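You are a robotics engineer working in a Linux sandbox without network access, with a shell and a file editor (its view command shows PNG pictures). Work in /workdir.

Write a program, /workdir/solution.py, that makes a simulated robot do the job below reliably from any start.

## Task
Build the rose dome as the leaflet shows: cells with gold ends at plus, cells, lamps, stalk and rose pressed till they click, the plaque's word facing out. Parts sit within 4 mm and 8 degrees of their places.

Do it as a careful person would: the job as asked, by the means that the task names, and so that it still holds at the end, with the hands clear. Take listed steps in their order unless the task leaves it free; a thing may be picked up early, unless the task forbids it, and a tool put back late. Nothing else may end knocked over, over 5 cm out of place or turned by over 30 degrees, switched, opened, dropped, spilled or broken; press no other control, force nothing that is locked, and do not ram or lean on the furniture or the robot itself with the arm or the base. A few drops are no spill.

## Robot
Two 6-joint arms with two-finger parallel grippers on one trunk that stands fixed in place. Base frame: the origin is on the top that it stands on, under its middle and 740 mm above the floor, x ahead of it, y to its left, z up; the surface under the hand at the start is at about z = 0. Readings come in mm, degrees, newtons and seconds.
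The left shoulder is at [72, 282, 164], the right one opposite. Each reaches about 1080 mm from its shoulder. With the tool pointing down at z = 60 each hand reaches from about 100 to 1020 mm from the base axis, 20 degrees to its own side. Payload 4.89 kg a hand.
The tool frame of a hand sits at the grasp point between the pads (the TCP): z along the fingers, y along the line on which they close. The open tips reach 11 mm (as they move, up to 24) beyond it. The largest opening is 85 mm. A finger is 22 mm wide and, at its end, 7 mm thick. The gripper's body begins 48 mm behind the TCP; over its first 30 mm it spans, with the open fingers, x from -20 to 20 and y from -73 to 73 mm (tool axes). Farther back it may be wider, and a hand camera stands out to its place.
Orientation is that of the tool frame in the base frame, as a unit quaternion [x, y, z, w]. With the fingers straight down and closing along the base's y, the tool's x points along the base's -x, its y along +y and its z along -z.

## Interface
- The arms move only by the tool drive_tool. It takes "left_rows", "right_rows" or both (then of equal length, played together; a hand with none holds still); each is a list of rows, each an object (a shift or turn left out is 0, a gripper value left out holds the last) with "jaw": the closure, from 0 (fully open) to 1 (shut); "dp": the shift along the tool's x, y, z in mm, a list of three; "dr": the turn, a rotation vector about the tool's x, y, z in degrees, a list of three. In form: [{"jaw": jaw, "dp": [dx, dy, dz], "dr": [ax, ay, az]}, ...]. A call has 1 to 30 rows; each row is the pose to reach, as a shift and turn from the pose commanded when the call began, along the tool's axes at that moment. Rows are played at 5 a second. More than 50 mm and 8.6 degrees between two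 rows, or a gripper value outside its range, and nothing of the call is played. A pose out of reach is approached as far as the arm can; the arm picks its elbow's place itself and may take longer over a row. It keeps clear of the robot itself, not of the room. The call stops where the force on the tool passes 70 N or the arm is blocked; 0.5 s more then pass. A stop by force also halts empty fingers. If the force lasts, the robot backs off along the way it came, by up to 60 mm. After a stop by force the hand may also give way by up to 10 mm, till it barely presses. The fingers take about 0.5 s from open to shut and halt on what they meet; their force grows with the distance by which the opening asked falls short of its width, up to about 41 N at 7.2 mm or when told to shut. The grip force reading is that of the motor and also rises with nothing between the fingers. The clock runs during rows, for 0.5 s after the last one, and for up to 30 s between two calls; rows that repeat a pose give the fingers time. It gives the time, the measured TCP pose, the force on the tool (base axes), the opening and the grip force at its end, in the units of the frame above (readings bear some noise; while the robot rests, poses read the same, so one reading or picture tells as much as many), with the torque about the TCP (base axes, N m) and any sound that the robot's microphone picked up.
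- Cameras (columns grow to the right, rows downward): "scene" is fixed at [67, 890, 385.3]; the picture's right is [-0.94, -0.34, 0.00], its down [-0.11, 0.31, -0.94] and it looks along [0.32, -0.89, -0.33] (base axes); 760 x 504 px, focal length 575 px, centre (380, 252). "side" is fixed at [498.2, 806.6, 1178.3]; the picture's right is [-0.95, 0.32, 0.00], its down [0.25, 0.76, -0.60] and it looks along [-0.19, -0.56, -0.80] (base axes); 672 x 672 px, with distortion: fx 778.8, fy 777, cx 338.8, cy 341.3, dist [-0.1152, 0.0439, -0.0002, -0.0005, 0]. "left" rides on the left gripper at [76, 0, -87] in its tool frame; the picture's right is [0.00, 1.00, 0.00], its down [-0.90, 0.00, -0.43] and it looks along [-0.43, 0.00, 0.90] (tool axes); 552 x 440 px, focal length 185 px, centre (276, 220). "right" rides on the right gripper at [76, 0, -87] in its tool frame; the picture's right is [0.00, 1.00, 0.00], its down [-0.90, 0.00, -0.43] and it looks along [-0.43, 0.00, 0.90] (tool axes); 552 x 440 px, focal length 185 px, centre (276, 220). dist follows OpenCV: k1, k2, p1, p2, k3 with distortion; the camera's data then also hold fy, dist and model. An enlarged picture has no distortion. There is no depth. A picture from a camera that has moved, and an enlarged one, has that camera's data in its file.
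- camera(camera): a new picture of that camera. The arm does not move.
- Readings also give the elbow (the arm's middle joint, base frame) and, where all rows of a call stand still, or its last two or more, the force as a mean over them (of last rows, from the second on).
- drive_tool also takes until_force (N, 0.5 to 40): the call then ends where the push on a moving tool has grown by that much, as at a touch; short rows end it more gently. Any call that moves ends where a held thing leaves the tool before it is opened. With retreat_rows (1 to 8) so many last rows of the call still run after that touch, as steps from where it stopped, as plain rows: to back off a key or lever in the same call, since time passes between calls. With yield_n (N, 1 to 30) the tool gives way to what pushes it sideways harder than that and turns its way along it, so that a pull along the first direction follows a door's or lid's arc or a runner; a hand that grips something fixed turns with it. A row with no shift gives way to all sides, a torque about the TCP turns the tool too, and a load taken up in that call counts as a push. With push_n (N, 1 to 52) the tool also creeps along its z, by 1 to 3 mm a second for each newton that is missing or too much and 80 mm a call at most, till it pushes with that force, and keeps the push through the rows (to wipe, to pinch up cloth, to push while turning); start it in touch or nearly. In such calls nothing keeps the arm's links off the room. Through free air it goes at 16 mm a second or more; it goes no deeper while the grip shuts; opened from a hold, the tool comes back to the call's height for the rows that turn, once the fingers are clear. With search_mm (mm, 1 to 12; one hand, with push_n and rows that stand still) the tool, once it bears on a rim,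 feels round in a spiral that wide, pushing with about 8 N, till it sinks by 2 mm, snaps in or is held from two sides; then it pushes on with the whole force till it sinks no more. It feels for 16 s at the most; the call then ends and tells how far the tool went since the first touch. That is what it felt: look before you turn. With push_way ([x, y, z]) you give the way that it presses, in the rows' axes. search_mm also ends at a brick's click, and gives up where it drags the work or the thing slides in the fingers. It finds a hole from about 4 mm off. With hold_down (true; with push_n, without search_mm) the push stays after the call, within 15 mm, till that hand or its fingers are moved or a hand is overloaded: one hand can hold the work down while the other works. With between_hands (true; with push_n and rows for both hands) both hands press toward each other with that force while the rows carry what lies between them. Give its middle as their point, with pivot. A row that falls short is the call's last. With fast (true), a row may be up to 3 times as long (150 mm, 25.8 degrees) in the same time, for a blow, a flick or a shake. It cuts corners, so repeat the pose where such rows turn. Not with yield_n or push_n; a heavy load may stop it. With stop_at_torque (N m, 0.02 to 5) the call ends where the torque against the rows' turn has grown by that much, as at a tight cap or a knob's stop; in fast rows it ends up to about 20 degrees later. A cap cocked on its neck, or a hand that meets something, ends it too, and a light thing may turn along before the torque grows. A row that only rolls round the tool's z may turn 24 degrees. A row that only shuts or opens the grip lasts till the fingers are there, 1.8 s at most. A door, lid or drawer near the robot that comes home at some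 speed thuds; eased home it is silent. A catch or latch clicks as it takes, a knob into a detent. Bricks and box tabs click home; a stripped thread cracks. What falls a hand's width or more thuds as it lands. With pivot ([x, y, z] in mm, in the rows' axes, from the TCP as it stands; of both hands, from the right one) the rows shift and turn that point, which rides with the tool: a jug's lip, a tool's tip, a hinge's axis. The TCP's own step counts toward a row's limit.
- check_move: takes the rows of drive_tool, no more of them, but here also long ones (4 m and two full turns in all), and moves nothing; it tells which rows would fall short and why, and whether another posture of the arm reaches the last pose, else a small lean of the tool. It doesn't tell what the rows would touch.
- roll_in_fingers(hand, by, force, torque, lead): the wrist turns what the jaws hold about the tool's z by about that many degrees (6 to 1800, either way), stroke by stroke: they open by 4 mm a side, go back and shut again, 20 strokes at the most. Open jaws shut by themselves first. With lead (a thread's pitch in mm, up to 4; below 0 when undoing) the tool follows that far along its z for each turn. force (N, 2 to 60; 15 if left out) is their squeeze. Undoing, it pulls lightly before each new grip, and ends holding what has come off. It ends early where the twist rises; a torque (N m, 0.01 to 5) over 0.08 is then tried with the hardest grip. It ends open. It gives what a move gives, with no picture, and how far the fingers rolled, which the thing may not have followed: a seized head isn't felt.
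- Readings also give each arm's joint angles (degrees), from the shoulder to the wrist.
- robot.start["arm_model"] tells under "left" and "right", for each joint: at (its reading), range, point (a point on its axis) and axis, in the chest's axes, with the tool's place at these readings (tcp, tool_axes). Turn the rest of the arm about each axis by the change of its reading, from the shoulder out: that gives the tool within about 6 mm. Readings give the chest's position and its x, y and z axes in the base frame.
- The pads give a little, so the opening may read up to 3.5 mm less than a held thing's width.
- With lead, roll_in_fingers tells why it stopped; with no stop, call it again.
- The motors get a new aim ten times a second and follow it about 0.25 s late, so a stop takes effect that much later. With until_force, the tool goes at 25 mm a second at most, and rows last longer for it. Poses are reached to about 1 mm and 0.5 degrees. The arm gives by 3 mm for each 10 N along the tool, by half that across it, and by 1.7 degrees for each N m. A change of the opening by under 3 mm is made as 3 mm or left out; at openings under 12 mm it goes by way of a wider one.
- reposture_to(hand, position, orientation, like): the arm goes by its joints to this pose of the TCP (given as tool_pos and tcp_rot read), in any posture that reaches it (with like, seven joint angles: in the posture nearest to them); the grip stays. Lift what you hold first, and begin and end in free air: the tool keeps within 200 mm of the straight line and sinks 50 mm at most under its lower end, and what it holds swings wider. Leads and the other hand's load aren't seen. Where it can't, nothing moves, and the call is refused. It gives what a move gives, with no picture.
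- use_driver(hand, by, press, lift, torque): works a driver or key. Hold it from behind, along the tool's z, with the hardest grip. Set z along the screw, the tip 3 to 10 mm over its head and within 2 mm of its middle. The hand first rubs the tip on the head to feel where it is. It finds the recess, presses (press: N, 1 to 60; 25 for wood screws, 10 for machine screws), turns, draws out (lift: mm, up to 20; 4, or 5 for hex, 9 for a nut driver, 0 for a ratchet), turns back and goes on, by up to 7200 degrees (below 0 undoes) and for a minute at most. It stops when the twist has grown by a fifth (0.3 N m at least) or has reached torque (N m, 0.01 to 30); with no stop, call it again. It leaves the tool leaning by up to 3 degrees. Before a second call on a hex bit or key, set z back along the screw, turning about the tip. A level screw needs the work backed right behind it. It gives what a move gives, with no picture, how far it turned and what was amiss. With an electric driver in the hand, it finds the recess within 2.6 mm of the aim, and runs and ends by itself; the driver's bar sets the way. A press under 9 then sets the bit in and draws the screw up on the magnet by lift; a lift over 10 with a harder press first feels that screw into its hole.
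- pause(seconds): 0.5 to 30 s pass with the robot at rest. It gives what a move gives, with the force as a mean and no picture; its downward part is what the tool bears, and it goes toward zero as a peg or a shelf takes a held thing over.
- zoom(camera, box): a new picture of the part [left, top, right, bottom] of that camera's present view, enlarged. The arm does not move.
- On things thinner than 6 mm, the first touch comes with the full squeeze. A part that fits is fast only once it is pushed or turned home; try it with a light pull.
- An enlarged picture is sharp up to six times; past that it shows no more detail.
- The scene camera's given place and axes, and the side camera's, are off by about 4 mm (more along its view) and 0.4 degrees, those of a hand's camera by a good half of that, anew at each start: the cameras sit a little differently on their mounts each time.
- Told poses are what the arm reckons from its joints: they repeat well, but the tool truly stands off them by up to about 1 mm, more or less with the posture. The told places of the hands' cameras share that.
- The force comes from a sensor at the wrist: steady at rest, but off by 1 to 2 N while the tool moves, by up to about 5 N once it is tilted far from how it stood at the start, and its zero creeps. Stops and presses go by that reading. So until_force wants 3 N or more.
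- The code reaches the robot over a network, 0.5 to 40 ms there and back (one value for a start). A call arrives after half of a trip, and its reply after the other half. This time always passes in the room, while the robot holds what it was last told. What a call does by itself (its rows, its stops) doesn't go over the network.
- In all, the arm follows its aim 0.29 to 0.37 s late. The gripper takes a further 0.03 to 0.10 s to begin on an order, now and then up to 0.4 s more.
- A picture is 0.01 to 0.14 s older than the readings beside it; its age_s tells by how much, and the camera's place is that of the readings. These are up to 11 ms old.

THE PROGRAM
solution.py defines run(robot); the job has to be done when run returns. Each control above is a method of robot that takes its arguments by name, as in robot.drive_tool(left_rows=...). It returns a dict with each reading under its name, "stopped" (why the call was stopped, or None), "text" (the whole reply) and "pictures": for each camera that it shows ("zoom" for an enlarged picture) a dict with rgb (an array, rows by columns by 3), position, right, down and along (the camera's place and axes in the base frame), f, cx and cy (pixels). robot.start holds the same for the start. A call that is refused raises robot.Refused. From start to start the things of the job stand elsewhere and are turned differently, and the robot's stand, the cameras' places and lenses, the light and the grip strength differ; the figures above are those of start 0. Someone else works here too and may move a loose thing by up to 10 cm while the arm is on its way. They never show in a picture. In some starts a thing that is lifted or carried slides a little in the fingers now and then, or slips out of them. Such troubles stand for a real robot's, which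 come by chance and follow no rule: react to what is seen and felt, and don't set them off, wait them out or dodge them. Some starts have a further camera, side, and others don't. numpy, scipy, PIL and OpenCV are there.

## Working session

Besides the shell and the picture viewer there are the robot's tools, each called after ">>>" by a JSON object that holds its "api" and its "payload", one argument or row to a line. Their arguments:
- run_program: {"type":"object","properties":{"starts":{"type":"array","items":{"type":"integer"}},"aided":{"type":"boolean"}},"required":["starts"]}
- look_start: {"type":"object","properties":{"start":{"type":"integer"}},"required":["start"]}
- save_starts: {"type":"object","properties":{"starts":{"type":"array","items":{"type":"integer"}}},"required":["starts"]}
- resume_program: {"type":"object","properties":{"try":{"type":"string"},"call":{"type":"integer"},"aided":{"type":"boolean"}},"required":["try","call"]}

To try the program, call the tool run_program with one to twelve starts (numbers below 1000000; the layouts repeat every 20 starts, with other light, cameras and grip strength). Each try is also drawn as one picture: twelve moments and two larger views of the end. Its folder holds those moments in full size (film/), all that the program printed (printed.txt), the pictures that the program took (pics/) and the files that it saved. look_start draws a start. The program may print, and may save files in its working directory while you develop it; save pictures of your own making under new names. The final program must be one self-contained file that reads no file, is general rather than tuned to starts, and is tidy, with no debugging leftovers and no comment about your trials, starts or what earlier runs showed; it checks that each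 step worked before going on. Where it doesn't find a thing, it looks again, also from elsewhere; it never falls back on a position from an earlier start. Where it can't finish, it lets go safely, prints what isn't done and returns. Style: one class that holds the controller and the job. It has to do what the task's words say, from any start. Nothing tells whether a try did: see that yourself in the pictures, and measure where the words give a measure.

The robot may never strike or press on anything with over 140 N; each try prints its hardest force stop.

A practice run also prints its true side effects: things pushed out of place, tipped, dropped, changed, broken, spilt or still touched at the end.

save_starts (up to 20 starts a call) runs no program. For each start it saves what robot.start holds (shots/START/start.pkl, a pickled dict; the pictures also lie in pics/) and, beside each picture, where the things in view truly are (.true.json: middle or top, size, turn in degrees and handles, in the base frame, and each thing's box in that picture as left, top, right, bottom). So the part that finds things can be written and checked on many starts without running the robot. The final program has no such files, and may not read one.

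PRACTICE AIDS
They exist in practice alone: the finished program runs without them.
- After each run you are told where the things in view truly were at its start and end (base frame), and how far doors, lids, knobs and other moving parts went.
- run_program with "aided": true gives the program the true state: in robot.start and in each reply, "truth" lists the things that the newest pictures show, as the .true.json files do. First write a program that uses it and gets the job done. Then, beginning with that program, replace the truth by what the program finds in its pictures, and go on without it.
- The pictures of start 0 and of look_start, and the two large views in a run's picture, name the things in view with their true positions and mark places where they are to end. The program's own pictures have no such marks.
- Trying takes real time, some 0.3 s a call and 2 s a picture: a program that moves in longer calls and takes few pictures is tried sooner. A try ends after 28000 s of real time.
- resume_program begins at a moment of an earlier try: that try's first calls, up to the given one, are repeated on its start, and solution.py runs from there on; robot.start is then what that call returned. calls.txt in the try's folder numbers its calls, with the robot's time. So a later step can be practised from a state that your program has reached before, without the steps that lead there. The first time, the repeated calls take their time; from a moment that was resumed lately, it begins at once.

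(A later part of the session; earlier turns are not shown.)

```bash
cd /workdir && cat src/b_vision.py src/d_look.py
```

```text
# ---------------------------------------------------------------- pictures

def ramp(value, low, high):
    return np.clip((value - low) / (high - low), 0, 1)


# Each colour field rises by about 1 on entering that colour. u = log(R/G), v = log(G/B), b = log(brightness).
FIELDS = {
    "blue": lambda u, v, b: ramp(-u - v, -0.2, 0.55),
    "green": lambda u, v, b: ramp(0.3 * v - u, -0.08, 0.25),
    "brass": lambda u, v, b: ramp(v - np.maximum(0, u - 0.42), 0.25, 0.6) * ramp(u, -0.14, -0.06),
    "red": lambda u, v, b: np.maximum(ramp(u - v, 0.35, 1.0), ramp(b - 0.4 * u, 3.3, 2.7)),
    "walnut": lambda u, v, b: 2.0 * np.clip(u - v, -0.1, 0.3) - 0.7 * b,
    "redwood": lambda u, v, b: ramp(u - v, 0.06, 0.2),
    "white": lambda u, v, b: b - 2.0 * np.clip(u + v, 0.0, 0.5),
    "dark": lambda u, v, b: -1.3 * b,
    "light": lambda u, v, b: 1.3 * b,
}
TABLE_TINT = np.array([1.185, 1.0, 0.78])


def camera_pose(picture):
    return frame(picture["position"], picture["along"], picture["right"])


def white_balance(rgb):
    """Gains that give the wood, which fills most of an overview, its usual tint."""
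    pixels = rgb[::5, ::5].reshape(-1, 3) + 1.0
    pixels = pixels[(pixels.max(1) < 245) & (pixels.sum(1) > np.percentile(pixels.sum(1), 25))]
    return TABLE_TINT / np.median(pixels / pixels[:, 1:2], axis=0)


def stitched(tiles):
    """One picture from equally enlarged parts of one camera's view."""
    cx, cy = (max(tile[key] for tile in tiles) for key in ("cx", "cy"))
    height, width = tiles[0]["rgb"].shape[:2]
    size = (width + int(max(cx - tile["cx"] for tile in tiles)), height + int(max(cy - tile["cy"] for tile in tiles)))
    rgb = np.zeros((size[1], size[0], 3), np.uint8)
    for tile in tiles:
        offset = np.float32([[1, 0, cx - tile["cx"]], [0, 1, cy - tile["cy"]]])
        rgb = cv2.warpAffine(tile["rgb"], offset, size, rgb, cv2.INTER_LINEAR, cv2.BORDER_TRANSPARENT)
    return dict(tiles[0], rgb=rgb, cx=cx, cy=cy)


def make_view(picture, gains, camera, covered=()):
    """A picture as colour coordinates, with its camera's pose and the solids of the hand that hide parts of it."""
    red, green, blue = np.log(cv2.GaussianBlur(picture["rgb"].astype(np.float32), (0, 0), 1.0) * np.float32(gains) + 10).T
    view = SimpleNamespace(colour=((red - green).T, (green - blue).T, ((red + green + blue) / 3).T), fields={},
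                           camera=camera, f=picture["f"], centre=np.array([picture["cx"], picture["cy"]]) - 0.5,
                           free=np.ones(red.T.shape, np.uint8))
    for solid in covered:
        cv2.fillConvexPoly(view.free, cv2.convexHull(project(view, solid).astype(np.int32)), 0)
    return view


def field(view, colour):
    if colour not in view.fields:
        view.fields[colour] = np.ascontiguousarray(FIELDS[colour](*view.colour), np.float32)
    return view.fields[colour]


def project(view, points):
    seen = place(inverse(view.camera), points)
    return view.centre + view.f * seen[..., :2] / np.maximum(seen[..., 2:], 1.0)


def sight(view, pixels):
    flat = (np.asarray(pixels, float) - view.centre) / view.f
    return np.concatenate([flat, np.ones_like(flat[..., :1])], -1) @ view.camera[:3, :3].T


def on_level(view, pixels, height):
    way = sight(view, pixels)
    return place(view.camera) + way * (height - view.camera[2, 3]) / np.minimum(way[..., 2:], -1e-3)


def sample(image, pixels):
    pixels = np.asarray(pixels, np.float32)
    grid = pixels.reshape(-1, pixels.shape[-2], 2)
    return cv2.remap(image, grid, None, cv2.INTER_LINEAR, borderMode=cv2.BORDER_REPLICATE).reshape(pixels.shape[:-1])


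def in_sight(view, pixels):
    inside = ((pixels > 2) & (pixels < np.array(view.free.shape[::-1]) - 3)).all(-1)
    return inside & (sample(view.free, pixels) > 0)


# ---------------------------------------------------------------- fitting models to pictures

def contour(kind, pose, view):
    """Points of the model's visible outlines: (shape, point, pixel, outward normal) for each shape."""
    eye = place(inverse(pose), place(view.camera))
    hulls = []
    for shape in kind.shapes:
        pixels = project(view, place(pose, shape.points))
        order = cv2.convexHull(pixels.astype(np.float32), returnPoints=False)[:, 0]
        corners = pixels[order]
        sides = np.roll(corners, -1, 0) - corners
        hulls.append((shape.points[order], corners, sides, unit(sides[:, ::-1] * (1, -1))))
    for shape, (points, corners, sides, normals) in zip(kind.shapes, hulls):
        if shape.colour is None or (shape.flat and eye[2] < points[0, 2]):
            continue
        run = np.concatenate([[0], np.cumsum(length(sides))])
        at = (np.arange(shape.count) + 0.5) * run[-1] / shape.count
        side = np.minimum(np.searchsorted(run, at, "right") - 1, len(sides) - 1)
        share = ((at - run[side]) / np.maximum(length(sides[side]), 1e-6))[:, None]
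        local = points[side] * (1 - share) + np.roll(points, -1, 0)[side] * share
        pixels = project(view, place(pose, local))
        shown = in_sight(view, pixels)
        for other, (_, rim, _, outward) in zip(kind.shapes, hulls):
            if other is not shape and not other.flat:
                inside = (pixels @ outward.T - (rim * outward).sum(1)).max(1) < 1.5
                nearer = (eye[2] - local[:, 2]) * (other.points[:, 2].mean() - local[:, 2]) > 0
                shown &= ~(inside & (nearer | (other.colour == shape.colour and not shape.flat)))
        if shown.any():
            yield shape, place(pose, local[shown]), pixels[shown], normals[side][shown]


def edges(kind, pose, view, span):
    """Looks for the model's edges within the span. Rows: point, normal of the edge's plane, gap, weight, found."""
    rows = [np.zeros((0, 9))]
    for shape, points, pixels, normals in contour(kind, pose, view):
        size = place(inverse(view.camera), points)[:, 2] / view.f
        half = int(np.clip(span / size.mean(), 4, 18)) + 3
        step = max(1.0, span / size.mean() / 18)
        offsets = np.arange(-half, half + 1) * step
        profile = shape.sign * sample(field(view, shape.colour), pixels[:, None] + offsets[:, None] * normals[:, None])
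        fall = (profile[:, :-4] + profile[:, 1:-3] - profile[:, 3:-1] - profile[:, 4:]) / 2
        best = 1 + np.argmax(fall[:, 1:-1] * np.exp(-0.5 * (offsets[3:-3] / offsets[-3]) ** 2), axis=1)
        before, peak, after = (fall[np.arange(len(best)), best + k] for k in (-1, 0, 1))
        fine = np.clip((after - before) / np.maximum(2 * (2 * peak - before - after), 1e-6), -1, 1)
        found = pixels + (offsets[2:-2][best] + fine * step)[:, None] * normals
        plane = unit(np.cross(sight(view, found + normals[:, ::-1] * (-1, 1)), sight(view, found)))
        gap = -((points - place(view.camera)) * plane).sum(1)
        strength = ramp(peak, 0.06, 0.3) * (peak >= np.maximum(before, after))
        noise = np.hypot(shape.slack, size)
        rows.append(np.column_stack([points, plane, gap, 1 / noise, strength]))
    return np.vstack(rows)


def fit(kind, seed, views, spread, spans=(8, 5, 3, 2, 1.2), mount=None):
    """Fits the model's pose to the views. spread: how far each of the six coordinates may stray from the seed.

    With mount (the like for the camera), the cameras' common error is fitted too and the views are corrected.
    Returns the pose, the share of the outline that the pictures bear out, and the cameras' correction.
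    """
    pose, correction, rows = seed, np.eye(4), np.zeros((0, 9))
    stiffness = 1 / np.square(np.concatenate([spread, mount or ()]))
    moved = np.zeros(len(stiffness))
    for span in spans:
        middle = place(pose, kind.spot)
        matches = [edges(kind, pose, view, span) for view in views]
        rows = np.vstack(matches)
        if len(rows) < 12:
            return pose, 0.0, correction
        point, plane, gap, weight, strength = rows[:, :3], rows[:, 3:6], rows[:, 6], rows[:, 7], rows[:, 8]
        slopes = np.hstack([plane, np.radians(np.cross(point - middle, plane))])
        if mount:
            slopes = np.hstack([slopes, np.vstack([
                -np.hstack([m[:, 3:6] @ v.camera[:3, :3],
                            np.radians(np.cross(m[:, :3] - place(v.camera), m[:, 3:6])) @ v.camera[:3, :3]])
                for m, v in zip(matches, views)])])
        change = np.zeros(len(moved))
        for scale in span * np.array([0.8, 0.5, 0.3, 0.2, 0.15]):
            miss = (gap - slopes @ change) / np.hypot(scale, 1 / weight)
            trust = 0.2 * strength * weight ** 2 / (1 + miss ** 2) ** 2
            change = np.linalg.solve(slopes.T * trust @ slopes + np.diag(stiffness), slopes.T * trust @ gap - stiffness * moved)
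        moved += change
        pose = shift(middle + change[:3]) @ turn(change[3:6]) @ shift(-middle) @ pose
        if mount:
            nudge = shift(change[6:9]) @ turn(change[9:])
            correction = correction @ nudge
            for view in views:
                view.camera = view.camera @ nudge
        rows[:, 6] -= slopes @ change
    return pose, float(np.mean(rows[:, 8] * np.exp(-0.125 * (rows[:, 6] * rows[:, 7]) ** 2))), correction


def blobs(kind, view):
    """Outlines of the patches that stand out in the part's colour."""
    size = view.camera[2, 3] / view.f
    box = lambda mm: np.ones((int(mm / size) | 1,) * 2, np.uint8)
    relief = cv2.morphologyEx(field(view, kind.colour), cv2.MORPH_TOPHAT, box(kind.breadth))
    for contrast in kind.contrasts:
        mask = cv2.morphologyEx((relief > contrast).astype(np.uint8) & view.free, cv2.MORPH_CLOSE, box(3))
        yield from (outline for outline in cv2.findContours(mask, cv2.RETR_EXTERNAL, cv2.CHAIN_APPROX_NONE)[0] if len(outline) > 12)


def overlap(kind, pose, view, outline):
    """How well the pieces that give the part its colour cover the outlined patch."""
    model, seen = np.zeros((2,) + view.free.shape, np.uint8)
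    for index in kind.marked:
        hull = cv2.convexHull(np.round(project(view, place(pose, kind.shapes[index].points))).astype(np.int32))
        cv2.fillConvexPoly(model, hull, 1)
    cv2.drawContours(seen, [outline], 0, 1, -1)
    return np.count_nonzero(model & seen) / max(np.count_nonzero((model | seen) & view.free), 1)


def seeds(kind, view, outline):
    """The poses at rest in which the part could make the outlined patch."""
    moments = cv2.moments(outline)
    if moments["m00"] < 8:
        return
    pixel = np.array([moments["m10"], moments["m01"]]) / moments["m00"]
    for attitude, height, yaws in kind.rests:
        spot = on_level(view, pixel, height + BOARD / 2)
        way = sight(view, pixel)
        area = moments["m00"] * (length(spot - place(view.camera)) / view.f) ** 2 / length(way) ** 3
        if kind.area[0] < area < kind.area[1]:
            flat = on_level(view, outline[:, 0], spot[2])[:, :2]
            long = bearing(np.linalg.eigh(np.cov(flat.T))[1][:, 1])
            for yaw in yaws:
                yield shift(spot) @ turn(Z, long + yaw) @ attitude @ shift(-np.array(kind.spot))


def detect(kind, views, allowed):
    """The things of this kind that the views show, the surest first."""
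    found = []
    for outline in blobs(kind, views[0]):
        spread = kind.spread if len(views) > 1 else np.minimum(kind.spread, (20, 20, 3, 6, 6, 40))
        rate = lambda result: (result[1] * overlap(kind, result[0], views[0], outline) ** 0.5, result[0])
        rough = [rate(fit(kind, seed, views, spread, (12, 8, 4)))
                 for seed in seeds(kind, views[0], outline) if allowed(place(seed, kind.spot))]
        rough.sort(key=lambda entry: -entry[0])
        fine = [rate(fit(kind, pose, views, spread, (4, 3, 2, 1.2))) for _, pose in rough[:3]]
        found += [max(fine, key=lambda entry: entry[0])] if fine else []
    things = []
    for score, pose in sorted(found, key=lambda entry: -entry[0]):
        if all(length(place(pose, kind.spot) - place(other.pose, kind.spot)) > 10 for other in things):
            things.append(SimpleNamespace(kind=kind, pose=pose, score=score))
    return things


def locate(panel, views, xs, ys):
    """Searches the table for a large rectangular panel that faces the robot."""
    around = np.linspace(-1, 1, 12)
    ring = np.vstack([cuboid(around, (-1, 1), (0,)), cuboid((-1, 1), around, (0,))])
    grid = cuboid(xs, ys, (0,))[:, None]
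    best = (-np.inf, None)
    for yaw in range(-30, 31, 3):
        rims = [grid + place(turn(Z, yaw) @ panel.face, ring * (np.append(panel.half, 0) + rim)) for rim in (-5, 5)]
        score = np.zeros(len(grid))
        for view in views:
            inner, outer = (project(view, rim) for rim in rims)
            step = sample(field(view, panel.colour), inner) - sample(field(view, panel.colour), outer)
            score += (np.clip(step, -0.4, 0.4) * (in_sight(view, inner) & in_sight(view, outer))).sum(1)
        if score.max() > best[0]:
            best = (score.max(), shift(grid[score.argmax(), 0]) @ turn(Z, yaw))
    return best[1]


def brightness(view, pose, points):
    return sample(field(view, "light"), project(view, place(pose, points))[None])[0]

    # ------------------------------------------------------------ looking

    def zoom(self, hand, middle, half):
        """An enlarged picture round a line of sight; both are given as tangents."""
        lens = self.lens[hand]
        size = np.array(lens["rgb"].shape[1::-1])
        half = size * np.clip(half * lens["f"] / size[1], 1 / 12, 1 / 2)
        middle = np.clip(np.multiply(middle, lens["f"]) + (lens["cx"], lens["cy"]), half, size - half)
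        corner = np.round(middle - half)
        box = np.concatenate([corner, np.minimum(corner + np.round(2 * half), size)])
        return self.robot.zoom(camera=hand, box=box.astype(int).tolist())["pictures"]["zoom"]

    def view_of(self, hand, picture, hiding=()):
        """The picture as a view, with the fingers and the hiding things masked out."""
        tool = camera_pose(picture) @ inverse(self.mount[hand])
        covered = [place(tool, piece) for piece in finger_solids(self.width(hand))]
        covered += [place(thing.pose, shape.points) for thing in hiding if thing.kind is not DOME
                    for shape in thing.kind.shapes if shape.colour]
        view = make_view(picture, self.gains[hand], camera_pose(picture) @ self.mount_error[hand], covered)
        view.tool = tool
        return view

    def look(self, hand, point, size, hiding=()):
        seen = place(inverse(self.measured(hand) @ self.mount[hand]), point)
        return self.view_of(hand, self.zoom(hand, seen[:2] / seen[2], size / 2 / seen[2]), hiding)

    def assembly(self, hand):
        """What hides parts of the base: the parts on it and the one in the hand."""
        parts = [SimpleNamespace(kind=part.kind, pose=self.base.pose @ part.seat) for part in self.fitted]
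        held = self.held[hand]
        return parts + ([SimpleNamespace(kind=held.kind, pose=self.measured(hand) @ held.grip)] if held else [])

    def stand_off(self, hand, point, distance, elevation, azimuths):
        """Takes the camera to the first of the places that it can reach; returns that azimuth."""
        for azimuth in azimuths:
            pose = tool_down((0, 0, 0), azimuth, max(0, 72 - elevation))
            way = np.cos(np.radians(elevation)) * heading(azimuth) - np.sin(np.radians(elevation)) * Z
            pose = shift(point - distance * way - place(pose @ self.mount[hand])) @ pose
            opening = None if self.held[hand] else WIDEST
            if self.free(hand, pose, opening or self.width(hand)) and self.travel(hand, pose, opening):
                return azimuth
        return None

    def look_around(self, hand, point, size, elevations, apart=70, first=0, hiding=()):
        """Views of the point, one for each elevation; those of one elevation lie at least that far apart."""
        views, taken = [], []
        usual = bearing(point - self.arm[hand].foot) + first
        for elevation in elevations:
            azimuths = [usual + turned for turned in sorted(range(-150, 181, 30), key=abs)
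                        if all(level != elevation or abs(wrap(usual + turned - other)) >= apart for level, other in taken)]
            azimuth = self.stand_off(hand, point, max(180, 1.15 * size), elevation, azimuths)
            if azimuth is not None:
                taken.append((elevation, azimuth))
                views.append(self.look(hand, point, size, hiding))
        return views

    def overview(self, hand, spot=SURVEY_SPOTS[0]):
        """A sharp view of the hand's half of the table."""
        if not self.travel(hand, tool_down(np.multiply(spot, (1, SIDE[hand], 1))), None if self.held[hand] else WIDEST):
            raise RuntimeError("the %s hand finds no way up to look" % hand)
        picture = stitched([self.zoom(hand, (across, up), 0.34) for across in (-0.42, 0.42) for up in (-0.85, -0.18)])
        self.gains[hand] = white_balance(picture["rgb"])
        return self.view_of(hand, picture, self.assembly(hand))

    def on_table(self, point):
        depth, along, _ = place(inverse(self.leaflet), point)
        in_reach = abs(point[1]) < 650 and all(length((point - arm.foot)[:2]) > 110 for arm in self.arm.values())
        return in_reach and depth < (0 if abs(along) < LEAFLET.half[1] + 15 else LEAFLET.depth - 20)

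    def update_things(self, hand, view):
        """Replaces what is known of the loose parts on the hand's half of the table by what the view shows."""
        board = self.boards[hand]
        board.pose = fit(board.kind, board.pose, [view], ON_TABLE)[0]
        self.find_base(view)
        own = lambda point: SIDE[hand] * point[1] > -40
        pool = [thing for thing in self.loose if not own(spot_of(thing))]
        self.loose = []
        for kind in PARTS:
            count = self.wanted[kind.name] - sum(held is not None and held.kind is kind for held in self.held.values())
            found = detect(kind, [view], lambda point: own(point) and self.on_table(point)) if count else []
            for thing in found:
                spot = spot_of(thing)
                doubts = sum(name == kind.name and length(point - spot) < 20 for name, point in self.mistaken)
                doubts += any(distance_to(other, spot[None])[0] < -1 for other in self.loose)
                doubts += self.base is not None and length((spot - place(self.base.pose))[:2]) < 70
                thing.score *= 0.6 ** doubts
            known = sorted(found + [thing for thing in pool if thing.kind is kind], key=lambda thing: -thing.score)
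            self.loose += [thing for thing in known if thing.score > (0.25 if kind is self.sought else SURE)][:count]

    def find_base(self, view):
        """Follows the base where the view shows it away from its known place."""
        if self.base:
            pose, support, _ = fit(BASE, self.base.pose, [view], ON_TABLE)
            if support > 0.45 and length(place(pose) - place(self.base.pose)) < 5:
                return
        found = detect(BASE, [view], self.on_table)
        if found and found[0].score > 0.35:
            self.base = found[0]
            self.base.pose[2, 3] = 0

    def survey(self, hand, spot=SURVEY_SPOTS[0]):
        self.park(OTHER[hand])
        self.update_things(hand, self.overview(hand, spot))

    def take_stock(self):
        """The first look at the table: leaflet, boards, base and parts."""
        views = {hand: self.overview(hand) for hand in HANDS}
        self.leaflet = locate(LEAFLET, views.values(), np.arange(400, 700, 6), np.arange(-250, 250, 6))
        for hand, view in views.items():
            pose = locate(BOARDS[hand], [view], np.arange(200, 500, 6), SIDE[hand] * np.arange(100, 500, 6))
            self.boards[hand] = SimpleNamespace(kind=BOARDS[hand], pose=pose)
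            self.update_things(hand, view)
        for spot, hand in itertools.product(SURVEY_SPOTS[1:], HANDS):
            if self.base is None:
                self.survey(hand, spot)
        if self.base is None:
            raise RuntimeError("the base is not to be seen")

    def calibrate(self, hand):
        """Learns how the hand's camera truly sits from views of the base; returns those views."""
        for spot in SURVEY_SPOTS:
            self.park(OTHER[hand])
            views = self.look_around(hand, place(self.base.pose, BASE.spot), 232, (90, 90, 60, 60), apart=140, first=90)
            pose, support, error = fit(BASE, self.base.pose, views, ON_TABLE, (8, 5, 3, 2, 1.5, 1.2, 1.2), CAMERA_PLAY)
            if len(views) > 1 and support > 0.72:
                self.base.pose, self.mount_error[hand] = pose, self.mount_error[hand] @ error
                return views
            self.survey(hand, spot)
        raise RuntimeError("the %s camera gets no clear view of the base" % hand)

    def plus_end(self, view, bay):
        """Tells by the marks' cross bars to which side of the base's x the bay's plus lies."""
        bars = [brightness(view, self.base.pose, cuboid((12.8 * side,), bay + np.array([-3.6, -2.8, 2.8, 3.6]), (6.5,))).mean()
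                for side in (1, -1)]
        return 1 if bars[0] > bars[1] else -1

    def examine(self, hand, thing):
        """Measures the thing's pose from close by; tells whether it is there."""
        kind, spot = thing.kind, spot_of(thing)
        middle = place(thing.pose, (kind.skin.min(0) + kind.skin.max(0)) / 2)
        views = self.look_around(hand, middle, 1.3 * kind.size + 25, (90, 50, 50))
        if len(views) < 2:
            return False
        poses = [thing.pose] + [other.pose for other in detect(kind, views, lambda point: length(point - spot) < 25)]
        pose, support, _ = max((fit(kind, pose, views, kind.spread) for pose in poses), key=lambda result: result[1])
        if support < 0.5:
            self.mistaken.append((kind.name, spot))
            return False
        thing.pose = frame(place(pose), pose[:3, 2], -Z if abs(pose[2, 2]) < 0.9 else X) if kind.round else pose
        return True

    def face_word_out(self, hand, plaque):
        """Turns the plaque's frame so that its word faces -y."""
        letters = cuboid(np.linspace(-19, 19, 60), (0,), np.linspace(11, 17, 5))
        marks = {}
        for spin in sorted(EITHER_WAY, key=lambda spin: -(plaque.pose @ turn(Z, spin))[0, 1]):
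            pose = plaque.pose @ turn(Z, spin)
            azimuths = [bearing(pose[:3, 1]) + aside for aside in (0, 20, -20, 40, -40, 55, -55)]
            if any(self.stand_off(hand, spot_of(plaque), 180, elevation, azimuths) is not None for elevation in (45, 58, 68)):
                view = self.look(hand, spot_of(plaque), 80)
                pose = fit(PLAQUE, pose, [view], (1, 1, 1, 1, 1, 1))[0]
                marks[spin] = brightness(view, pose, letters - Y).std()
                if marks[spin] > WORD_CONTRAST:
                    break
        if not marks:
            raise RuntimeError("neither face of the plaque can be seen")
        spin = max(EITHER_WAY, key=lambda spin: marks.get(spin, WORD_CONTRAST))
        plaque.pose = plaque.pose @ turn(Z, spin)
```

```bash
cd /workdir && cat dev/x_debug.py; cat dev/l.sh; cat mk.sh; cat dev/quick.py; cat dev/mock.py; ls runs; ls dev
```

```text
# ======== development only ========
import time as _time, pickle as _pickle, traceback as _tb
np.set_printoptions(precision=1, suppress=True, linewidth=200)
_LOG = open("log.txt", "w")
def log(*a):
    print(*[round(float(x), 2) if isinstance(x, (float, np.floating)) else x for x in a], file=_LOG, flush=True)
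TAGS = {"base": "dome base", "cell": "battery cell", "lamp": "lamp plug", "deck": "moss deck", "stalk": "rose stalk", "collar": "rose leaf collar", "rose": "velvet rose head", "plaque": "brass plaque", "dome": "clear dome"}
CENTRE = {"base": (0, -13.5, 15), "cell": (0, 0, 0), "lamp": (0, 0, 14.5), "deck": (0, 0, 9), "stalk": (0, 0, 38), "collar": (0, 0, 8.5), "rose": (0, 0, 26.5), "plaque": (0, 0, 14), "dome": (0, 0, 80)}
_STATE = SimpleNamespace(truth=[], n=0, b=None, tag="", depth=0, quiet=0)
class Spy:
    def __init__(s, robot): s._r = robot; s.start = robot.start; s.Refused = robot.Refused
    def __getattr__(s, name):
        f = getattr(s._r, name)
        def g(**k):
            r = f(**k); _STATE.n += 1
            if r.get("truth"): _STATE.truth = r["truth"]
            if name == "drive_tool":
                h = "left" if "left_rows" in k else "right"
                if _STATE.depth or r["stopped"] or r.get("heard"):
                    log("    #%d" % _STATE.n, h[0], np.array(r[h + "_tool_pos"]), "F", np.array(r[h + "_contact_force"]), "w", r[h + "_width"], r[h + "_finger_force"], r.get("heard") or "", "TOUCH" if "lies on the row" in (r["stopped"] or "") else (r["stopped"] or "")[:150])
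            if name == "check_move" and "every row is in reach" not in r["text"]: log("    check:", r["text"][:5], r["text"].split("(", 1)[-1][:75].replace("\n", " "))
            return r
        return g
def versus(kind, pose):
    c = place(pose, CENTRE.get(kind.name, (0, 0, 0)))
    T = [t for t in _STATE.truth if t["name"] == TAGS.get(kind.name)]
    tilt = angle_between(pose[:3, 2], Z)
    if not T: return "%s tilt %.1f" % (c, tilt)
    t = min(T, key=lambda t: length(np.array(t["centre"]) - c))
    yaw = "" if kind.round else " dyaw %.1f" % wrap(bearing(pose[:3, 0]) - t["yaw"], 180 if kind in (DECK, COLLAR) else 360)
    return "%s err %s tilt %.1f/%s%s" % (c, c - t["centre"], tilt, t["tilt"], yaw)
_make_view, _fit = make_view, fit
def make_view(picture, *a):
    v = _make_view(picture, *a); v.rgb = picture["rgb"]; return v
def draw(name, kind, pose, views):
    ims = []
    for v in views:
        im = v.rgb.copy(); im[v.free == 0] = im[v.free == 0] * 0.75 + (0, 0, 50)
        for sh, pt, px, n in contour(kind, pose, v):
            for q in px: cv2.circle(im, tuple(np.round(q * 8).astype(int).tolist()), 9, (255, 0, 255), -1, cv2.LINE_AA, 3)
        ims.append(cv2.copyMakeBorder(im, 0, max(0, 450 - im.shape[0]), 0, 0, 0)[:450])
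    cv2.imwrite("v%04d_%s_%s.jpg" % (_STATE.n, name, kind.name), np.hstack(ims)[..., ::-1])
def fit(kind, seed, views, *a, **k):
    import sys
    out = _fit(kind, seed, views, *a, **k)
    who = sys._getframe(1).f_code.co_name
    if who == "<genexpr>": who = sys._getframe(2).f_code.co_name
    if who in vars(RoseDomeBuilder) and who not in ("update_things", "find_base"):
        pose, move = out[0], twist(inverse(seed) @ out[0])
        if who == "check_grip":
            move = (place(pose, kind.spot) - place(seed, kind.spot), twist(pose @ inverse(seed))[1]); pose = views[0].tool @ pose
        log("  #%d" % _STATE.n, who, kind.name, "sup", out[1], "moved", move[0], move[1], versus(kind, pose))
        draw(who, kind, out[0], views)
        if KEEP and who in KEEP:
            _pickle.dump(dict(kind=kind.name, seed=seed, pose=out[0], truth=_STATE.truth, views=[dict(rgb=cv2.imencode(".png", v.rgb)[1], free=cv2.imencode(".png", v.free)[1], camera=v.camera, f=v.f, centre=v.centre, tool=v.tool) for v in views], gains=_STATE.b.gains, widths={h: _STATE.b.width(h) for h in HANDS}), open("k%04d_%s_%s.pkl" % (_STATE.n, who, kind.name), "wb"))
    return out
KEEP = ("check_grip", "refit_base", "pick", "face_word_out", "examine", "confirm")
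def _wrap(name, loud=False, show=lambda r: ""):
    if not hasattr(RoseDomeBuilder, name): return
    f = getattr(RoseDomeBuilder, name)
    def g(self, *a, **k):
        if name != "direct_grasp" or not _STATE.quiet: log("#%d t%.0f r%.0f" % (_STATE.n, self.reply["time"], _time.time() - _STATE.t0), name, *[x if isinstance(x, (str, int)) else getattr(getattr(x, "kind", x), "name", "") for x in a])
        _STATE.depth += loud; _STATE.quiet += name == "set_down"
        try:
            r = f(self, *a, **k)
        except RuntimeError as e:
            log("  !!", name, e); raise
        finally:
            _STATE.depth -= loud; _STATE.quiet -= name == "set_down"
        if show(r): log("  ->", show(r))
        return r
    setattr(RoseDomeBuilder, name, g)
for _n in ("calibrate", "try_part", "recover", "set_down", "re_lay"): _wrap(_n)
for _n in ("pick", "insert", "let_go", "press_from_above"): _wrap(_n, True)
_wrap("direct_grasp", show=lambda g: g and "price %.1f open %s tilt %.0f az %.0f" % (g.price, g.opening, angle_between(g.tool[:3, 2], -Z), bearing(-g.tool[:3, 0])))
_wrap("update_things", show=lambda r: " ".join("%s%s%.2f" % (t.kind.name, np.round(spot_of(t)).astype(int), t.score) for t in _STATE.b.loose))
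_press = RoseDomeBuilder.went_in
def _p(self, hand, kind, goal):
    h0 = self.measured(hand)[2, 3] - goal[2, 3]; r = _press(self, hand, kind, goal)
    log("  went_in", kind.name, "touch", h0, "end", self.measured(hand)[2, 3] - goal[2, 3], "F", self.push(hand), "off", place(self.measured(hand))[:2] - place(goal)[:2], r); return r
RoseDomeBuilder.went_in = _p
_feel = RoseDomeBuilder.feel
def _f(self, hand, force):
    t = self.reply["time"]; r = _feel(self, hand, force)
    log("  feel %.0fs" % (self.reply["time"] - t), [v for k, v in self.reply.items() if "first touch" in k], str(self.reply["stopped"]).split("): ")[-1][:120] if not r or "now the measured" not in self.reply["stopped"] else "sank"); return r
RoseDomeBuilder.feel = _f
_update = RoseDomeBuilder.update_things
def _u(self, hand, view):
    _update(self, hand, view)
    im = view.rgb.copy()
    for t in self.loose + ([self.base] if self.base else []):
        q = project(view, spot_of(t)); cv2.putText(im, "%s %.2f" % (t.kind.name, t.score), tuple(np.clip(q + 8, -2000, 2000).astype(int).tolist()), 0, 0.5, (255, 0, 255), 1)
    cv2.imwrite("s%04d_%s.jpg" % (_STATE.n, hand), im[..., ::-1])
RoseDomeBuilder.update_things = _u
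def run(robot):
    _STATE.t0 = _time.time(); _STATE.truth = robot.start.get("truth") or []
    b = _STATE.b = RoseDomeBuilder(Spy(robot))
    try: b.build()
    except BaseException:
        log(_tb.format_exc()); print(_tb.format_exc()[-300:])
    log("END #%d t%.0f r%.0f cpu%.0f" % (_STATE.n, b.reply["time"], _time.time() - _STATE.t0, _time.process_time()))
#!/bin/bash
# brief log: l.sh run [pattern-to-drop]
grep -v -E "^    (#|check)|^  -> [a-z]+\[|update_things${2:+|$2}" /workdir/runs/$1*/log.txt | cut -c1-170
#!/bin/bash
# mk.sh [debug-file ...]
cd /workdir/src; cat a_head.py b_vision.py b_parts.py c_motion.py d_look.py e_job.py z_run.py > ../solution.py; cd ..
for f in "$@"; do cat dev/$f >> solution.py; done
python3 -c "import ast;ast.parse(open('/workdir/solution.py').read())" && wc -l solution.py
import numpy as np
from scipy.spatial.transform import Rotation as Rot
np.set_printoptions(precision=1,suppress=True)
class Q:
    def __init__(s,robot,h): s.r=robot;s.h=h;s.L=robot.start
    def R(s): return Rot.from_quat(s.L[s.h+'_tcp_rot']).as_matrix()
    def show(s,t,r):
        h=s.h;s.L=r;print(t,'t%.0f'%r['time'],r[h+'_tool_pos'],'F',r[h+'_contact_force'],'w',r[h+'_width'],r[h+'_finger_force'],(r['stopped'] or '')[:260],r.get('heard') or '',{k:v for k,v in r.items() if not k.startswith(('left_','right_','chest','left j','right j','stop','heard')) and k not in('text','pictures','time','truth')} or '');return r
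    def go(s,**k): return s.r.drive_tool(**{(s.h+'_rows' if a=='rows' else a):b for a,b in k.items()})
    def jaw(s,w): return s.show('jaw%s'%w,s.go(rows=[dict(jaw=1-w/85)]*3))
    def by(s,d,n=2,**k):
        dp=s.R().T@np.array(d,float)
        return s.show('by%s'%np.array(d),s.go(rows=[dict(dp=list(dp*(i+1)/n)) for i in range(n)]+[dict(dp=list(dp))],**k))
    def search(s,push,mm,n=3):
        return s.show('search',s.go(rows=[dict(dp=[0,0,0])]*n,push_n=push,search_mm=mm,push_way=list(s.R().T@[0,0,-1.])))
    def truth(s,*names):
        T=[]
        for c in ('left','right','scene'):
            T=s.r.camera(camera=c)['truth']
            if all(any(n in t['name'] for t in T) for n in names): break
        for t in T:
            if any(n in t['name'] for n in names): print('  T',t['name'],t['centre'],t['yaw'],t['tilt'])
import sys;sys.path.insert(0,'/workdir/dev')
from data import *
import time
exec(''.join(open('/workdir/src/'+f).read() for f in ('a_head.py','b_vision.py','b_parts.py','c_motion.py','d_look.py','e_job.py')))
np.set_printoptions(precision=1,suppress=True,linewidth=200)
NAMES={'dome base':BASE,'battery cell':CELL,'lamp plug':LAMP,'moss deck':DECK,'rose stalk':STALK,'rose leaf collar':COLLAR,'velvet rose head':ROSE,'brass plaque':PLAQUE,'clear dome':DOME}
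def true_pose(K,t):
    c=np.array(t['centre']);T=shift(c)@turn(Z,t['yaw'])
    if K is BASE: return T@shift(0,13.5,-15)
    if K is CELL: return T@turn(Y,90)
    if K is LAMP: P=T@turn(X,90)@shift(0,0,-14.5); return frame(place(P),P[:3,2],-Z)
    return T@shift(0,0,-t['size'][2]/2)
def builder(s):
    d=load(s);st=dict(d['start']);st['pictures']={}
    for h in HANDS:
        p=[p for p in d['pics'] if p['tag']=='full' and p['hand']==h][0]
        T=shift(st[h+'_tool_pos']);T[:3,:3]=Rotation.from_quat(st[h+'_tcp_rot']).as_matrix()
        C=T@inverse(p['tool'])@camera_pose(p)
        st['pictures'][h]=dict(p,position=C[:3,3],right=C[:3,0],along=C[:3,2])
    r=SimpleNamespace(start=st,check_move=lambda **k:dict(text='every row is in reach'))
    b=RoseDomeBuilder(r);b.park=lambda h:True
    for h in HANDS: b.aim[h]=tool_down((340,270*SIDE[h],300))
    for t in d['truth'].values():
        P=shift(np.array(t['centre'])*(1,1,0))@turn(Z,t['yaw']+90)
        if 'leaflet' in t['name']: b.leaflet=P@shift(-96,0,0)
        elif 'board' in t['name']:
            h='left' if 'parts' in t['name'] else 'right'; b.boards[h]=SimpleNamespace(kind=BOARDS[h],pose=P)
        elif t['name']=='dome base': b.base=SimpleNamespace(kind=BASE,pose=true_pose(BASE,t))
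        else:
            K=NAMES[t['name']];P=true_pose(K,t)
            if not any(o.kind is K and length(place(o.pose)-place(P))<75 and K not in (CELL,LAMP) or o.kind is K and length(place(o.pose)-place(P))<8 for o in b.loose): b.loose.append(SimpleNamespace(kind=K,pose=P,score=1))
    return b
STEPS=[(CELL, frame((0, bay, 13.5), X, -Z)) for bay in BAYS]+[(DECK, shift(0, 0, 24)), (LAMP, shift(SOCKETS[0], 0, 20)), (LAMP, shift(SOCKETS[2], 0, 20)),(STALK, shift(0, 0, 20)), (COLLAR, shift(0, 0, 54.5)), (ROSE, shift(0, 0, 85.5)),(PLAQUE, shift(0, -86, 6)), (DOME, shift(0, 0, 24))]
if __name__=='__main__':
  for s in map(int,sys.argv[1:]) if sys.argv[1:] else starts():
    b=builder(s);o=[];t0=time.time()
    for K,seat in STEPS:
        th=[t for t in b.loose if t.kind is K][0];h='left' if spot_of(th)[1]>0 else 'right'
        g=b.direct_grasp(h,th,seat)
        o.append('%s:%s'%(K.name[:2],'%.1f'%g.price if g else 'NONE(%d)'%len(b.grasps(h,th))))
        b.loose=[t for t in b.loose if t is not th];b.fitted.append(SimpleNamespace(kind=K,seat=seat))
    print(s,*o,'%.0fs'%(time.time()-t0))
002_start0
003_start0
004_start4
005_start0
006_start0
007_start0
008_start0
009_start7
010_start7
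011_start7
012_start7
013_start20
013_start21
013_start22
014_start24
014_start25
015_start24
015_start25
016_start26
016_start27
016_start28
016_start29
016_start30
016_start31
016_start32
016_start33
016_start34
017_start35
017_start36
017_start37
017_start38
017_start39
017_start40
017_start41
017_start42
017_start43
018_start7
019_start7
020_start7
021_start7
022_start7
023_start7
024_start7
025_start7
026_start7
027_start7
028_start36
028_start7
029_start7
030_start7
031_start26
031_start34
031_start7
base0.py
base1.py
data.py
dims.py
ed.py
geo.py
js.py
l.sh
mock.py
mont.py
quick.py
sheet.py
t.py
vis.py
x_cells.py
x_collect.py
x_debug.py
x_survey.py
```

```bash
cd /workdir && ls runs/031_start34 | grep -v -E "^(v|k|s)[0-9]" ; ls runs/031_start34/film; dev/l.sh 031_start34 | head -150
```

```text
calls.txt
film
film.png
log.txt
pics
printed.txt
solution.py
00_0s.png
01_27s.png
02_66s.png
03_87s.png
04_111s.png
05_155s.png
06_221s.png
07_279s.png
08_351s.png
09_437s.png
10_601s.png
11_697s.png
#12 t7 r14 calibrate right
  #26 calibrate base sup 0.89 moved [-1.6  4.3  0. ] [ 0.   0.  -0.1] [335.  -32.3  15. ] err [ 1.   0.7 -0. ] tilt 0.0/0 dyaw -0.5
#26 t38 r30 calibrate left
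  #40 calibrate base sup 0.89 moved [ 1.3 -0.9  0. ] [-0.  -0.   0.2] [333.5 -31.7  15. ] err [-0.5  1.3  0. ] tilt 0.0/0 dyaw -0.3
#40 t66 r45 try_part cell 
  #60 examine cell sup 0.86 moved [-3.1  0.2  0.4] [ 0.5  1.7 -2.3] [202.6 277.4  15.8] err [-0.4  0.4  0.8] tilt 90.5/11
  #60 examine cell sup 0.84 moved [ 0.1 -0.  -0. ] [ 0.  -0.   2.7] [202.6 277.4  15.8] err [-0.4  0.4  0.8] tilt 90.6/11
#60 t90 r62 direct_grasp left cell  
  -> price 2.9 open 26 tilt 8 az 88
#63 t90 r66 pick left cell 
  #68 pick cell sup 0.84 moved [0.  0.1 0.6] [-0. -0.  0.] [202.7 276.8  15.8] err [-0.3 -0.2  0.8] tilt 90.5/11
#72 t111 r78 insert left 
  #77 check_grip cell sup 0.67 moved [0.8 0.7 1.1] [-0.  -0.1 -0.2] [340.  -71.8  42.1] err [-1.   1.2 -0.9] tilt 90.4/4
  #78 refit_base base sup 0.81 moved [ 0.3  0.1 -0. ] [ 0.  -0.   0.1] [333.2 -31.9  15. ] err [-0.8  1.1 -0. ] tilt 0.0/0 dyaw -0.3
  feel 12s [[-4.2, 2.0, -4.4]] sank
  went_in cell touch 10.55 end 0.65 F 0.2 off [-4.5  1.8] True
#83 t135 r101 let_go left 
  #87 refit_base base sup 0.78 moved [ 3.2 -4.2 -0. ] [ 0.  -0.  -0.7] [329.5 -28.3  15. ] err [-0.5  0.7 -0. ] tilt 0.0/0 dyaw 0.1
  #88 confirm cell sup 0.81 moved [ 0.  -0.1 -0.1] [-0.7  1.1  0.1] [336.1 -69.1  13.5] err [-0.9  0.9 -0.5] tilt 91.1/6
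#88 t140 r106 try_part cell 
  #104 examine cell sup 0.85 moved [-3.9  0.2  0.9] [-0.2 -1.  -3.8] [205.1 367.4  15.8] err [0.1 0.4 0.8] tilt 90.5/11
  #104 examine cell sup 0.84 moved [-0.  -0.1 -0. ] [-0.1 -0.2  4.8] [205.1 367.4  15.8] err [0.1 0.4 0.8] tilt 90.5/11
#104 t160 r119 direct_grasp left cell  
#110 t160 r122 direct_grasp right cell  
  -> price 2.5 open 26 tilt 8 az 89
#121 t170 r129 pick right cell 
  #126 pick cell sup 0.79 moved [0.  0.7 0.8] [ 0.3 -0.   0. ] [205.8 366.5  15.8] err [ 0.8 -0.5  0.8] tilt 90.5/11
#130 t188 r139 insert right 
  #135 check_grip cell sup 0.64 moved [-0.5  0.7  0.2] [-0.  -0.5  0.1] [328.1 -13.4  42.4] err [0.1 0.6 0.4] tilt 90.4/4
  #136 refit_base base sup 0.86 moved [-1.3  0.3  0. ] [ 0.  -0.  -0.3] [330.9 -28.4  15. ] err [ 0.9  0.6 -0. ] tilt 0.0/0 dyaw -0.3
  went_in cell touch 5.21 end 5.21 F 2.5 off [0.3 0.2] True
#141 t202 r153 let_go right 
#144 t207 r157 press_from_above right cell 
  #146 refit_base base sup 0.89 moved [-0.6  2.2  0. ] [0. 0. 0.] [331.8 -30.5  15. ] err [0.8 0.5 0. ] tilt 0.0/0 dyaw -0.3
  #154 refit_base base sup 0.89 moved [ 0.  -0.2  0. ] [0. 0. 0.] [331.8 -30.3  15. ] err [0.8 0.7 0. ] tilt 0.0/0 dyaw -0.2
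  #155 confirm cell sup 0.77 moved [-0.  -0.2  0.7] [-0.7  0.2 -0. ] [328.8 -15.9  13.5] err [-0.2  0.1  0.5] tilt 90.2/13
#155 t221 r168 try_part deck 
  #174 examine deck sup 0.85 moved [-0.   0.3 -0.2] [-0.2  0.5  0.1] [461.9 362.8  17.2] err [-0.1  0.8  0.2] tilt 0.5/0 dyaw 0.5
  #174 examine deck sup 0.85 moved [0. 0. 0.] [-0. -0.  0.] [461.9 362.8  17.2] err [-0.1  0.8  0.2] tilt 0.5/0 dyaw 0.5
#174 t243 r185 direct_grasp left deck  
  -> price 0.5 open 42 tilt 0 az 53
#176 t243 r185 pick left deck 
  #180 pick deck sup 0.93 moved [ 0.4  0.  -0.2] [ 0.1 -0.3 -0.1] [461.7 362.5  17. ] err [-0.3  0.5  0. ] tilt 0.4/0 dyaw 0.4
#184 t258 r196 insert left 
  #188 check_grip deck sup 0.89 moved [0.8 0.6 0.1] [-0.   0.6 -0. ] [333.1 -42.7  62.6] err [-0.9  1.3 -0.4] tilt 0.7/0 dyaw -0.2
  #189 refit_base base sup 0.86 moved [ 1.1 -0.5 -0. ] [0.  0.  0.1] [330.5 -30.   15. ] err [-0.5  1.   0. ] tilt 0.0/0 dyaw -0.1
  went_in deck touch -0.1 end -0.1 F 1.0 off [-0.4  0.6] True
#192 t269 r208 let_go left 40
  #196 refit_base base sup 0.89 moved [ 0.  0. -0.] [ 0. -0. -0.] [330.5 -30.1  15. ] err [-0.5  0.9  0. ] tilt 0.0/0 dyaw -0.1
  #197 confirm deck sup 0.87 moved [ 0.2 -0.8 -0. ] [-0.4  0.1  0. ] [332.3 -42.8  33. ] err [-0.7  0.2 -0. ] tilt 0.4/0 dyaw -0.1
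#197 t274 r213 try_part lamp 
  #212 examine lamp sup 0.81 moved [-4.3 -0.1 -0.9] [ 0.6  0.6 -0.4] [234.3 207.7  15.6] err [-0.7  0.7  0.6] tilt 90.9/91
  #212 examine lamp sup 0.85 moved [-0. -0. -0.] [-0.   0.  -0.2] [234.3 207.7  15.6] err [-0.7  0.7  0.6] tilt 91.0/91
#212 t292 r227 direct_grasp left lamp  
  -> price 2.6 open 26 tilt 62 az -61
#214 t292 r229 pick left lamp 
  #217 pick lamp sup 0.83 moved [-0.  -0.2 -1.9] [-0.3 -0.  -0. ] [234.1 209.6  15.7] err [-0.9  2.6  0.7] tilt 91.0/91
#221 t307 r238 insert left 
  #225 check_grip lamp sup 0.6 moved [-1.5  0.5 -0.9] [ 0.1  2.  -0. ] [368.8 -36.8  65.9] err [ 0.8  1.2 -0.1] tilt 2.1/0
  #226 refit_base base sup 0.75 moved [-0.9 -0.1 -0. ] [ 0.  -0.  -0.1] [331.4 -29.8  15. ] err [ 0.4  1.2 -0. ] tilt 0.0/0 dyaw -0.2
  went_in lamp touch 6.42 end 0.12 F 18.9 off [-0.6 -0.7] True
#236 t326 r265 let_go left 22
  #240 refit_base base sup 0.79 moved [-1. -0. -0.] [-0.  -0.   0.2] [332.3 -29.6  15. ] err [ 1.3  1.4 -0. ] tilt 0.0/0 dyaw -0.0
  #241 confirm lamp sup 0.64 moved [-1.1 -0.   0.2] [-0.2 -0.3  0.2] [371.1 -37.2  34.7] err [ 2.1  1.8 -1.3] tilt 0.3/2
#241 t332 r271 try_part lamp 
  #259 examine lamp sup 0.88 moved [-4.6 -0.3 -0.8] [0.3 0.  0.3] [242.3 389.   15.9] err [-0.7  1.   0.9] tilt 89.7/90
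  #259 examine lamp sup 0.88 moved [ 0.1 -0.   0. ] [-0.  -0.2  0.1] [242.3 389.   15.9] err [-0.7  1.   0.9] tilt 89.7/90
#259 t351 r289 direct_grasp left lamp  
#259 t351 r290 direct_grasp right lamp  
#259 t351 r290 direct_grasp left lamp  6
#259 t351 r291 direct_grasp right lamp  6
#260 t351 r293 pick left lamp 
  #264 pick lamp sup 0.96 moved [-0.   0.2 -0. ] [-0.3  0.   0. ] [242.  389.2  15.9] err [-1.   1.2  0.9] tilt 89.7/90
#268 t371 r305 set_down left 
  -> price 2.3 open 26 tilt 60 az 30
#275 t379 r315 let_go left 
#278 t384 r319 try_part lamp 
  #293 examine lamp sup 0.88 moved [-3.9  0.5 -1.6] [-0.7 -1.  -0.5] [374.  266.3  15.7] err [-0.   1.3  0.7] tilt 88.0/90
  #293 examine lamp sup 0.87 moved [0.1 0.  0. ] [ 0.1 -0.2 -0.5] [374.  266.3  15.7] err [-0.   1.3  0.7] tilt 88.2/90
#293 t399 r334 direct_grasp left lamp  
  -> price 2.3 open 26 tilt 58 az 32
#295 t399 r335 pick left lamp 
  #299 pick lamp sup 0.87 moved [-0.1 -0.2 -1.5] [ 0.7 -0.  -0. ] [372.9 265.2  15.7] err [-1.1  0.2  0.7] tilt 88.0/90
#303 t416 r347 insert left 
  #307 check_grip lamp sup 0.62 moved [-0.9  0.6 -0.7] [ 0.1  1.7 -0.1] [297.9 -49.4  65.2] err [-0.1  0.6  0.2] tilt 1.8/2
  #308 refit_base base sup 0.71 moved [ 0.7  1.1 -0. ] [ 0.  -0.   0.3] [331.7 -30.8  15. ] err [ 0.7  0.2 -0. ] tilt 0.0/0 dyaw 0.3
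  went_in lamp touch 5.55 end 0.65 F 10.2 off [-0.8  0.6] True
#316 t433 r373 let_go left 22
  #320 refit_base base sup 0.7 moved [ 0.4  0.1 -0. ] [ 0.  -0.  -0.2] [331.3 -31.   15. ] err [ 0.3  0.  -0. ] tilt 0.0/0 dyaw 0.1
  #321 confirm lamp sup 0.73 moved [-0.6  1.2  0.3] [-1.1 -0.1  0.1] [298.8 -51.3  34.8] err [ 1.8 -1.3 -1.2] tilt 1.1/1
#321 t439 r380 try_part stalk 
  #339 examine stalk sup 0.89 moved [-1.2  0.8  1.1] [-1.   4.7  0.4] [ 270.7 -202.2   48.9] err [0.7 0.8 0.9] tilt 0.9/0
  #339 examine stalk sup 0.84 moved [ 0.  0. -0.] [ 0. -0. -0.] [ 270.7 -202.2   48.9] err [0.7 0.8 0.9] tilt 0.9/0
#339 t459 r396 direct_grasp right stalk  
  -> price 0.1 open 25 tilt 1 az 15
#341 t459 r398 pick right stalk 
  #344 pick stalk sup 0.92 moved [-0.   0.2 -0. ] [ 0.1 -0.   0. ] [ 270.7 -202.1   48.9] err [0.7 0.9 0.9] tilt 0.9/0
#348 t473 r407 insert right 
  #352 check_grip stalk sup 0.66 moved [-0.   0.8  0.6] [ 0.4 -0.8  0. ] [333.1 -43.4  92.9] err [ 1.1  1.6 -0.1] tilt 0.9/1
  #353 refit_base base sup 0.79 moved [-0.2  0.  -0. ] [ 0.   0.  -0.2] [331.6 -31.   15. ] err [ 0.6  0.  -0. ] tilt 0.0/0 dyaw -0.1
  feel 4s [[-0.1, 0.5, -7.0]] sank
  went_in stalk touch 10.1 end 0.2 F 9.7 off [0.3 0.9] True
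#360 t489 r429 let_go right 26
  #364 refit_base base sup 0.87 moved [-0.1  0.2  0. ] [ 0.   0.  -0.1] [331.8 -31.2  15. ] err [ 0.8 -0.2 -0. ] tilt 0.0/0 dyaw -0.2
  #365 confirm stalk sup 0.13 moved [-0.2 -0.8  0. ] [-0.1 -0.4  0. ] [334.2 -43.7  58. ] err [1.2 1.3 0. ] tilt 0.4/1
#365 t493 r434 try_part collar 
  #380 examine collar sup 0.91 moved [-2.1  1.3  2.7] [-2.2 -1.7 -0.5] [ 388.7 -237.6   17.7] err [0.7 0.4 0.7] tilt 0.4/0 dyaw -0.6
  #380 examine collar sup 0.91 moved [0. 0. 0.] [-0.  0. -0.] [ 388.7 -237.6   17.7] err [0.7 0.4 0.7] tilt 0.4/0 dyaw -0.6
#380 t508 r446 direct_grasp right collar  
  -> price 0.3 open 25 tilt 0 az -17
#382 t508 r447 pick right collar 
  #385 pick collar sup 0.95 moved [-0.2 -0.3  0. ] [ 0.  -0.   0.1] [ 389.  -237.4   17.7] err [1.  0.6 0.7] tilt 0.3/0 dyaw -0.6
#389 t520 r456 insert right 
  #393 check_grip collar sup 0.47 moved [-0.2  0.6  0.4] [-0.   0.6 -0. ] [333.9 -43.6 117.7] err [0.9 0.4 0.7] tilt 0.5/1 dyaw -0.1
  #394 refit_base base sup 0.93 moved [-0.1 -0.1  0. ] [0.  0.  0.1] [331.8 -31.1  15. ] err [ 0.8 -0.1 -0. ] tilt 0.0/0 dyaw -0.1
  went_in collar touch 1.32 end 1.32 F 0.5 off [0.5 0.4] True
#398 t535 r472 let_go right 26
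  #402 refit_base base sup 0.91 moved [ 0.  -0.2  0. ] [ 0.  0. -0.] [331.7 -30.9  15. ] err [ 0.7  0.1 -0. ] tilt 0.0/0 dyaw -0.1
  #403 confirm collar sup 0.35 moved [-1.1 -0.1  0.1] [-0.1  0.3  0.2] [334.9 -44.   63.1] err [ 1.9  1.  -0.9] tilt 0.3/0 dyaw 0.0
#403 t540 r477 try_part rose 
  #418 examine rose sup 0.81 moved [-0.2  0.2  5.5] [-0.4  0.2  2.2] [ 189.  -153.5   35. ] err [ 1.   0.5 -0. ] tilt 0.4/0
  #418 examine rose sup 0.78 moved [-0.   0.1  0. ] [ 0.1  0.1 -3.2] [ 188.9 -153.5   35. ] err [ 0.9  0.5 -0. ] tilt 0.7/0
#418 t555 r490 direct_grasp right rose  
  -> price 0.1 open 62 tilt 0 az 45
#420 t555 r493 pick right rose 
  #423 pick rose sup 0.83 moved [0.3 0.3 0. ] [-0.  0. -0.] [ 189.3 -153.2   35. ] err [ 1.3  0.8 -0. ] tilt 0.4/0
#427 t570 r501 insert right 
  #431 check_grip rose sup 0.64 moved [-0.2  0.3 -0.4] [ 0.  -0.3  0. ] [333.9 -43.4 142.5] err [0.9 0.6 0.5] tilt 0.2/1
  #432 refit_base base sup 0.84 moved [-0.3  0.5  0. ] [-0.  0. -0.] [332.1 -31.4  15. ] err [ 1.1 -0.4 -0. ] tilt 0.0/0 dyaw -0.2
  went_in rose touch 5.68 end 0.88 F 6.3 off [0.  0.8] True
#439 t583 r524 let_go right 62
  #443 refit_base base sup 0.89 moved [-0.1 -0.1  0. ] [0. 0. 0.] [332.2 -31.2  15. ] err [ 1.2 -0.2 -0. ] tilt 0.0/0 dyaw -0.2
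  #444 confirm rose sup 0.75 moved [-0.7 -0.5  0. ] [ 0.1 -0.   0. ] [334.9 -43.9 112. ] err [0.9 1.1 0. ] tilt 0.1/1
#444 t588 r530 try_part plaque 
  #459 examine plaque sup 0.77 moved [ 1.6 -0.5  0.1] [-0.1 -0.7 -0.1] [ 183.4 -311.7   21.8] err [ 1.4  0.3 -0.2] tilt 0.1/0 dyaw 179.9
  #459 examine plaque sup 0.76 moved [ 0.  -0.1  0. ] [-0.2  0.   0.1] [ 183.5 -311.7   21.7] err [ 1.5  0.3 -0.3] tilt 0.2/0 dyaw 180.0
  #462 face_word_out plaque sup 0.99 moved [0.2 0.3 0.1] [0.1 0.1 0.1] [ 183.7 -312.    21.9] err [ 1.7  0.  -0.1] tilt 0.3/0 dyaw 0.0
#462 t610 r546 direct_grasp right plaque  
  -> price 1.5 open 14 tilt 20 az 86
#464 t610 r547 pick right plaque 
  #467 pick plaque sup 0.92 moved [-0.1 -0.5  0. ] [ 0.1  0.  -0.1] [ 182.9 -311.6   21.8] err [ 0.9  0.4 -0.2] tilt 0.2/0 dyaw -0.2
#471 t626 r557 insert right 
  #475 check_grip plaque sup 0.79 moved [-0.6  1.   0.1] [ 0.5 -3.  -0.4] [322.2  42.1  50.4] err [ 1.2  1.1 -0.6] tilt 3.1/0 dyaw 0.6
  #476 refit_base base sup 0.77 moved [ 0.8 -0.3  0. ] [ 0. -0.  0.] [331.4 -31.1  15. ] err [ 0.4 -0.1 -0. ] tilt 0.0/0 dyaw -0.2
  went_in plaque touch 0.49 end 0.49 F 1.1 off [0.1 0.7] True
#479 t638 r573 let_go right 6
  #483 refit_base base sup 0.76 moved [0.1 1.1 0. ] [ 0.   0.  -0.1] [331.5 -32.1  15. ] err [ 0.5 -0.1  0. ] tilt 0.0/0 dyaw -0.2
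  #484 confirm plaque sup 0.95 moved [0.5 0.6 0. ] [ 2.1  0.3 -0. ] [319.8  39.3  20. ] err [0.8 0.3 0. ] tilt 2.2/0 dyaw -0.2
#484 t642 r582 try_part dome 
  #499 examine dome sup 0.6 moved [ 1.2 -1.3 -0.5] [-0.1 -0.1  2.1] [ 431.  -374.1   85.6] err [ 1.  -0.1 -0.4] tilt 6.1/6
```

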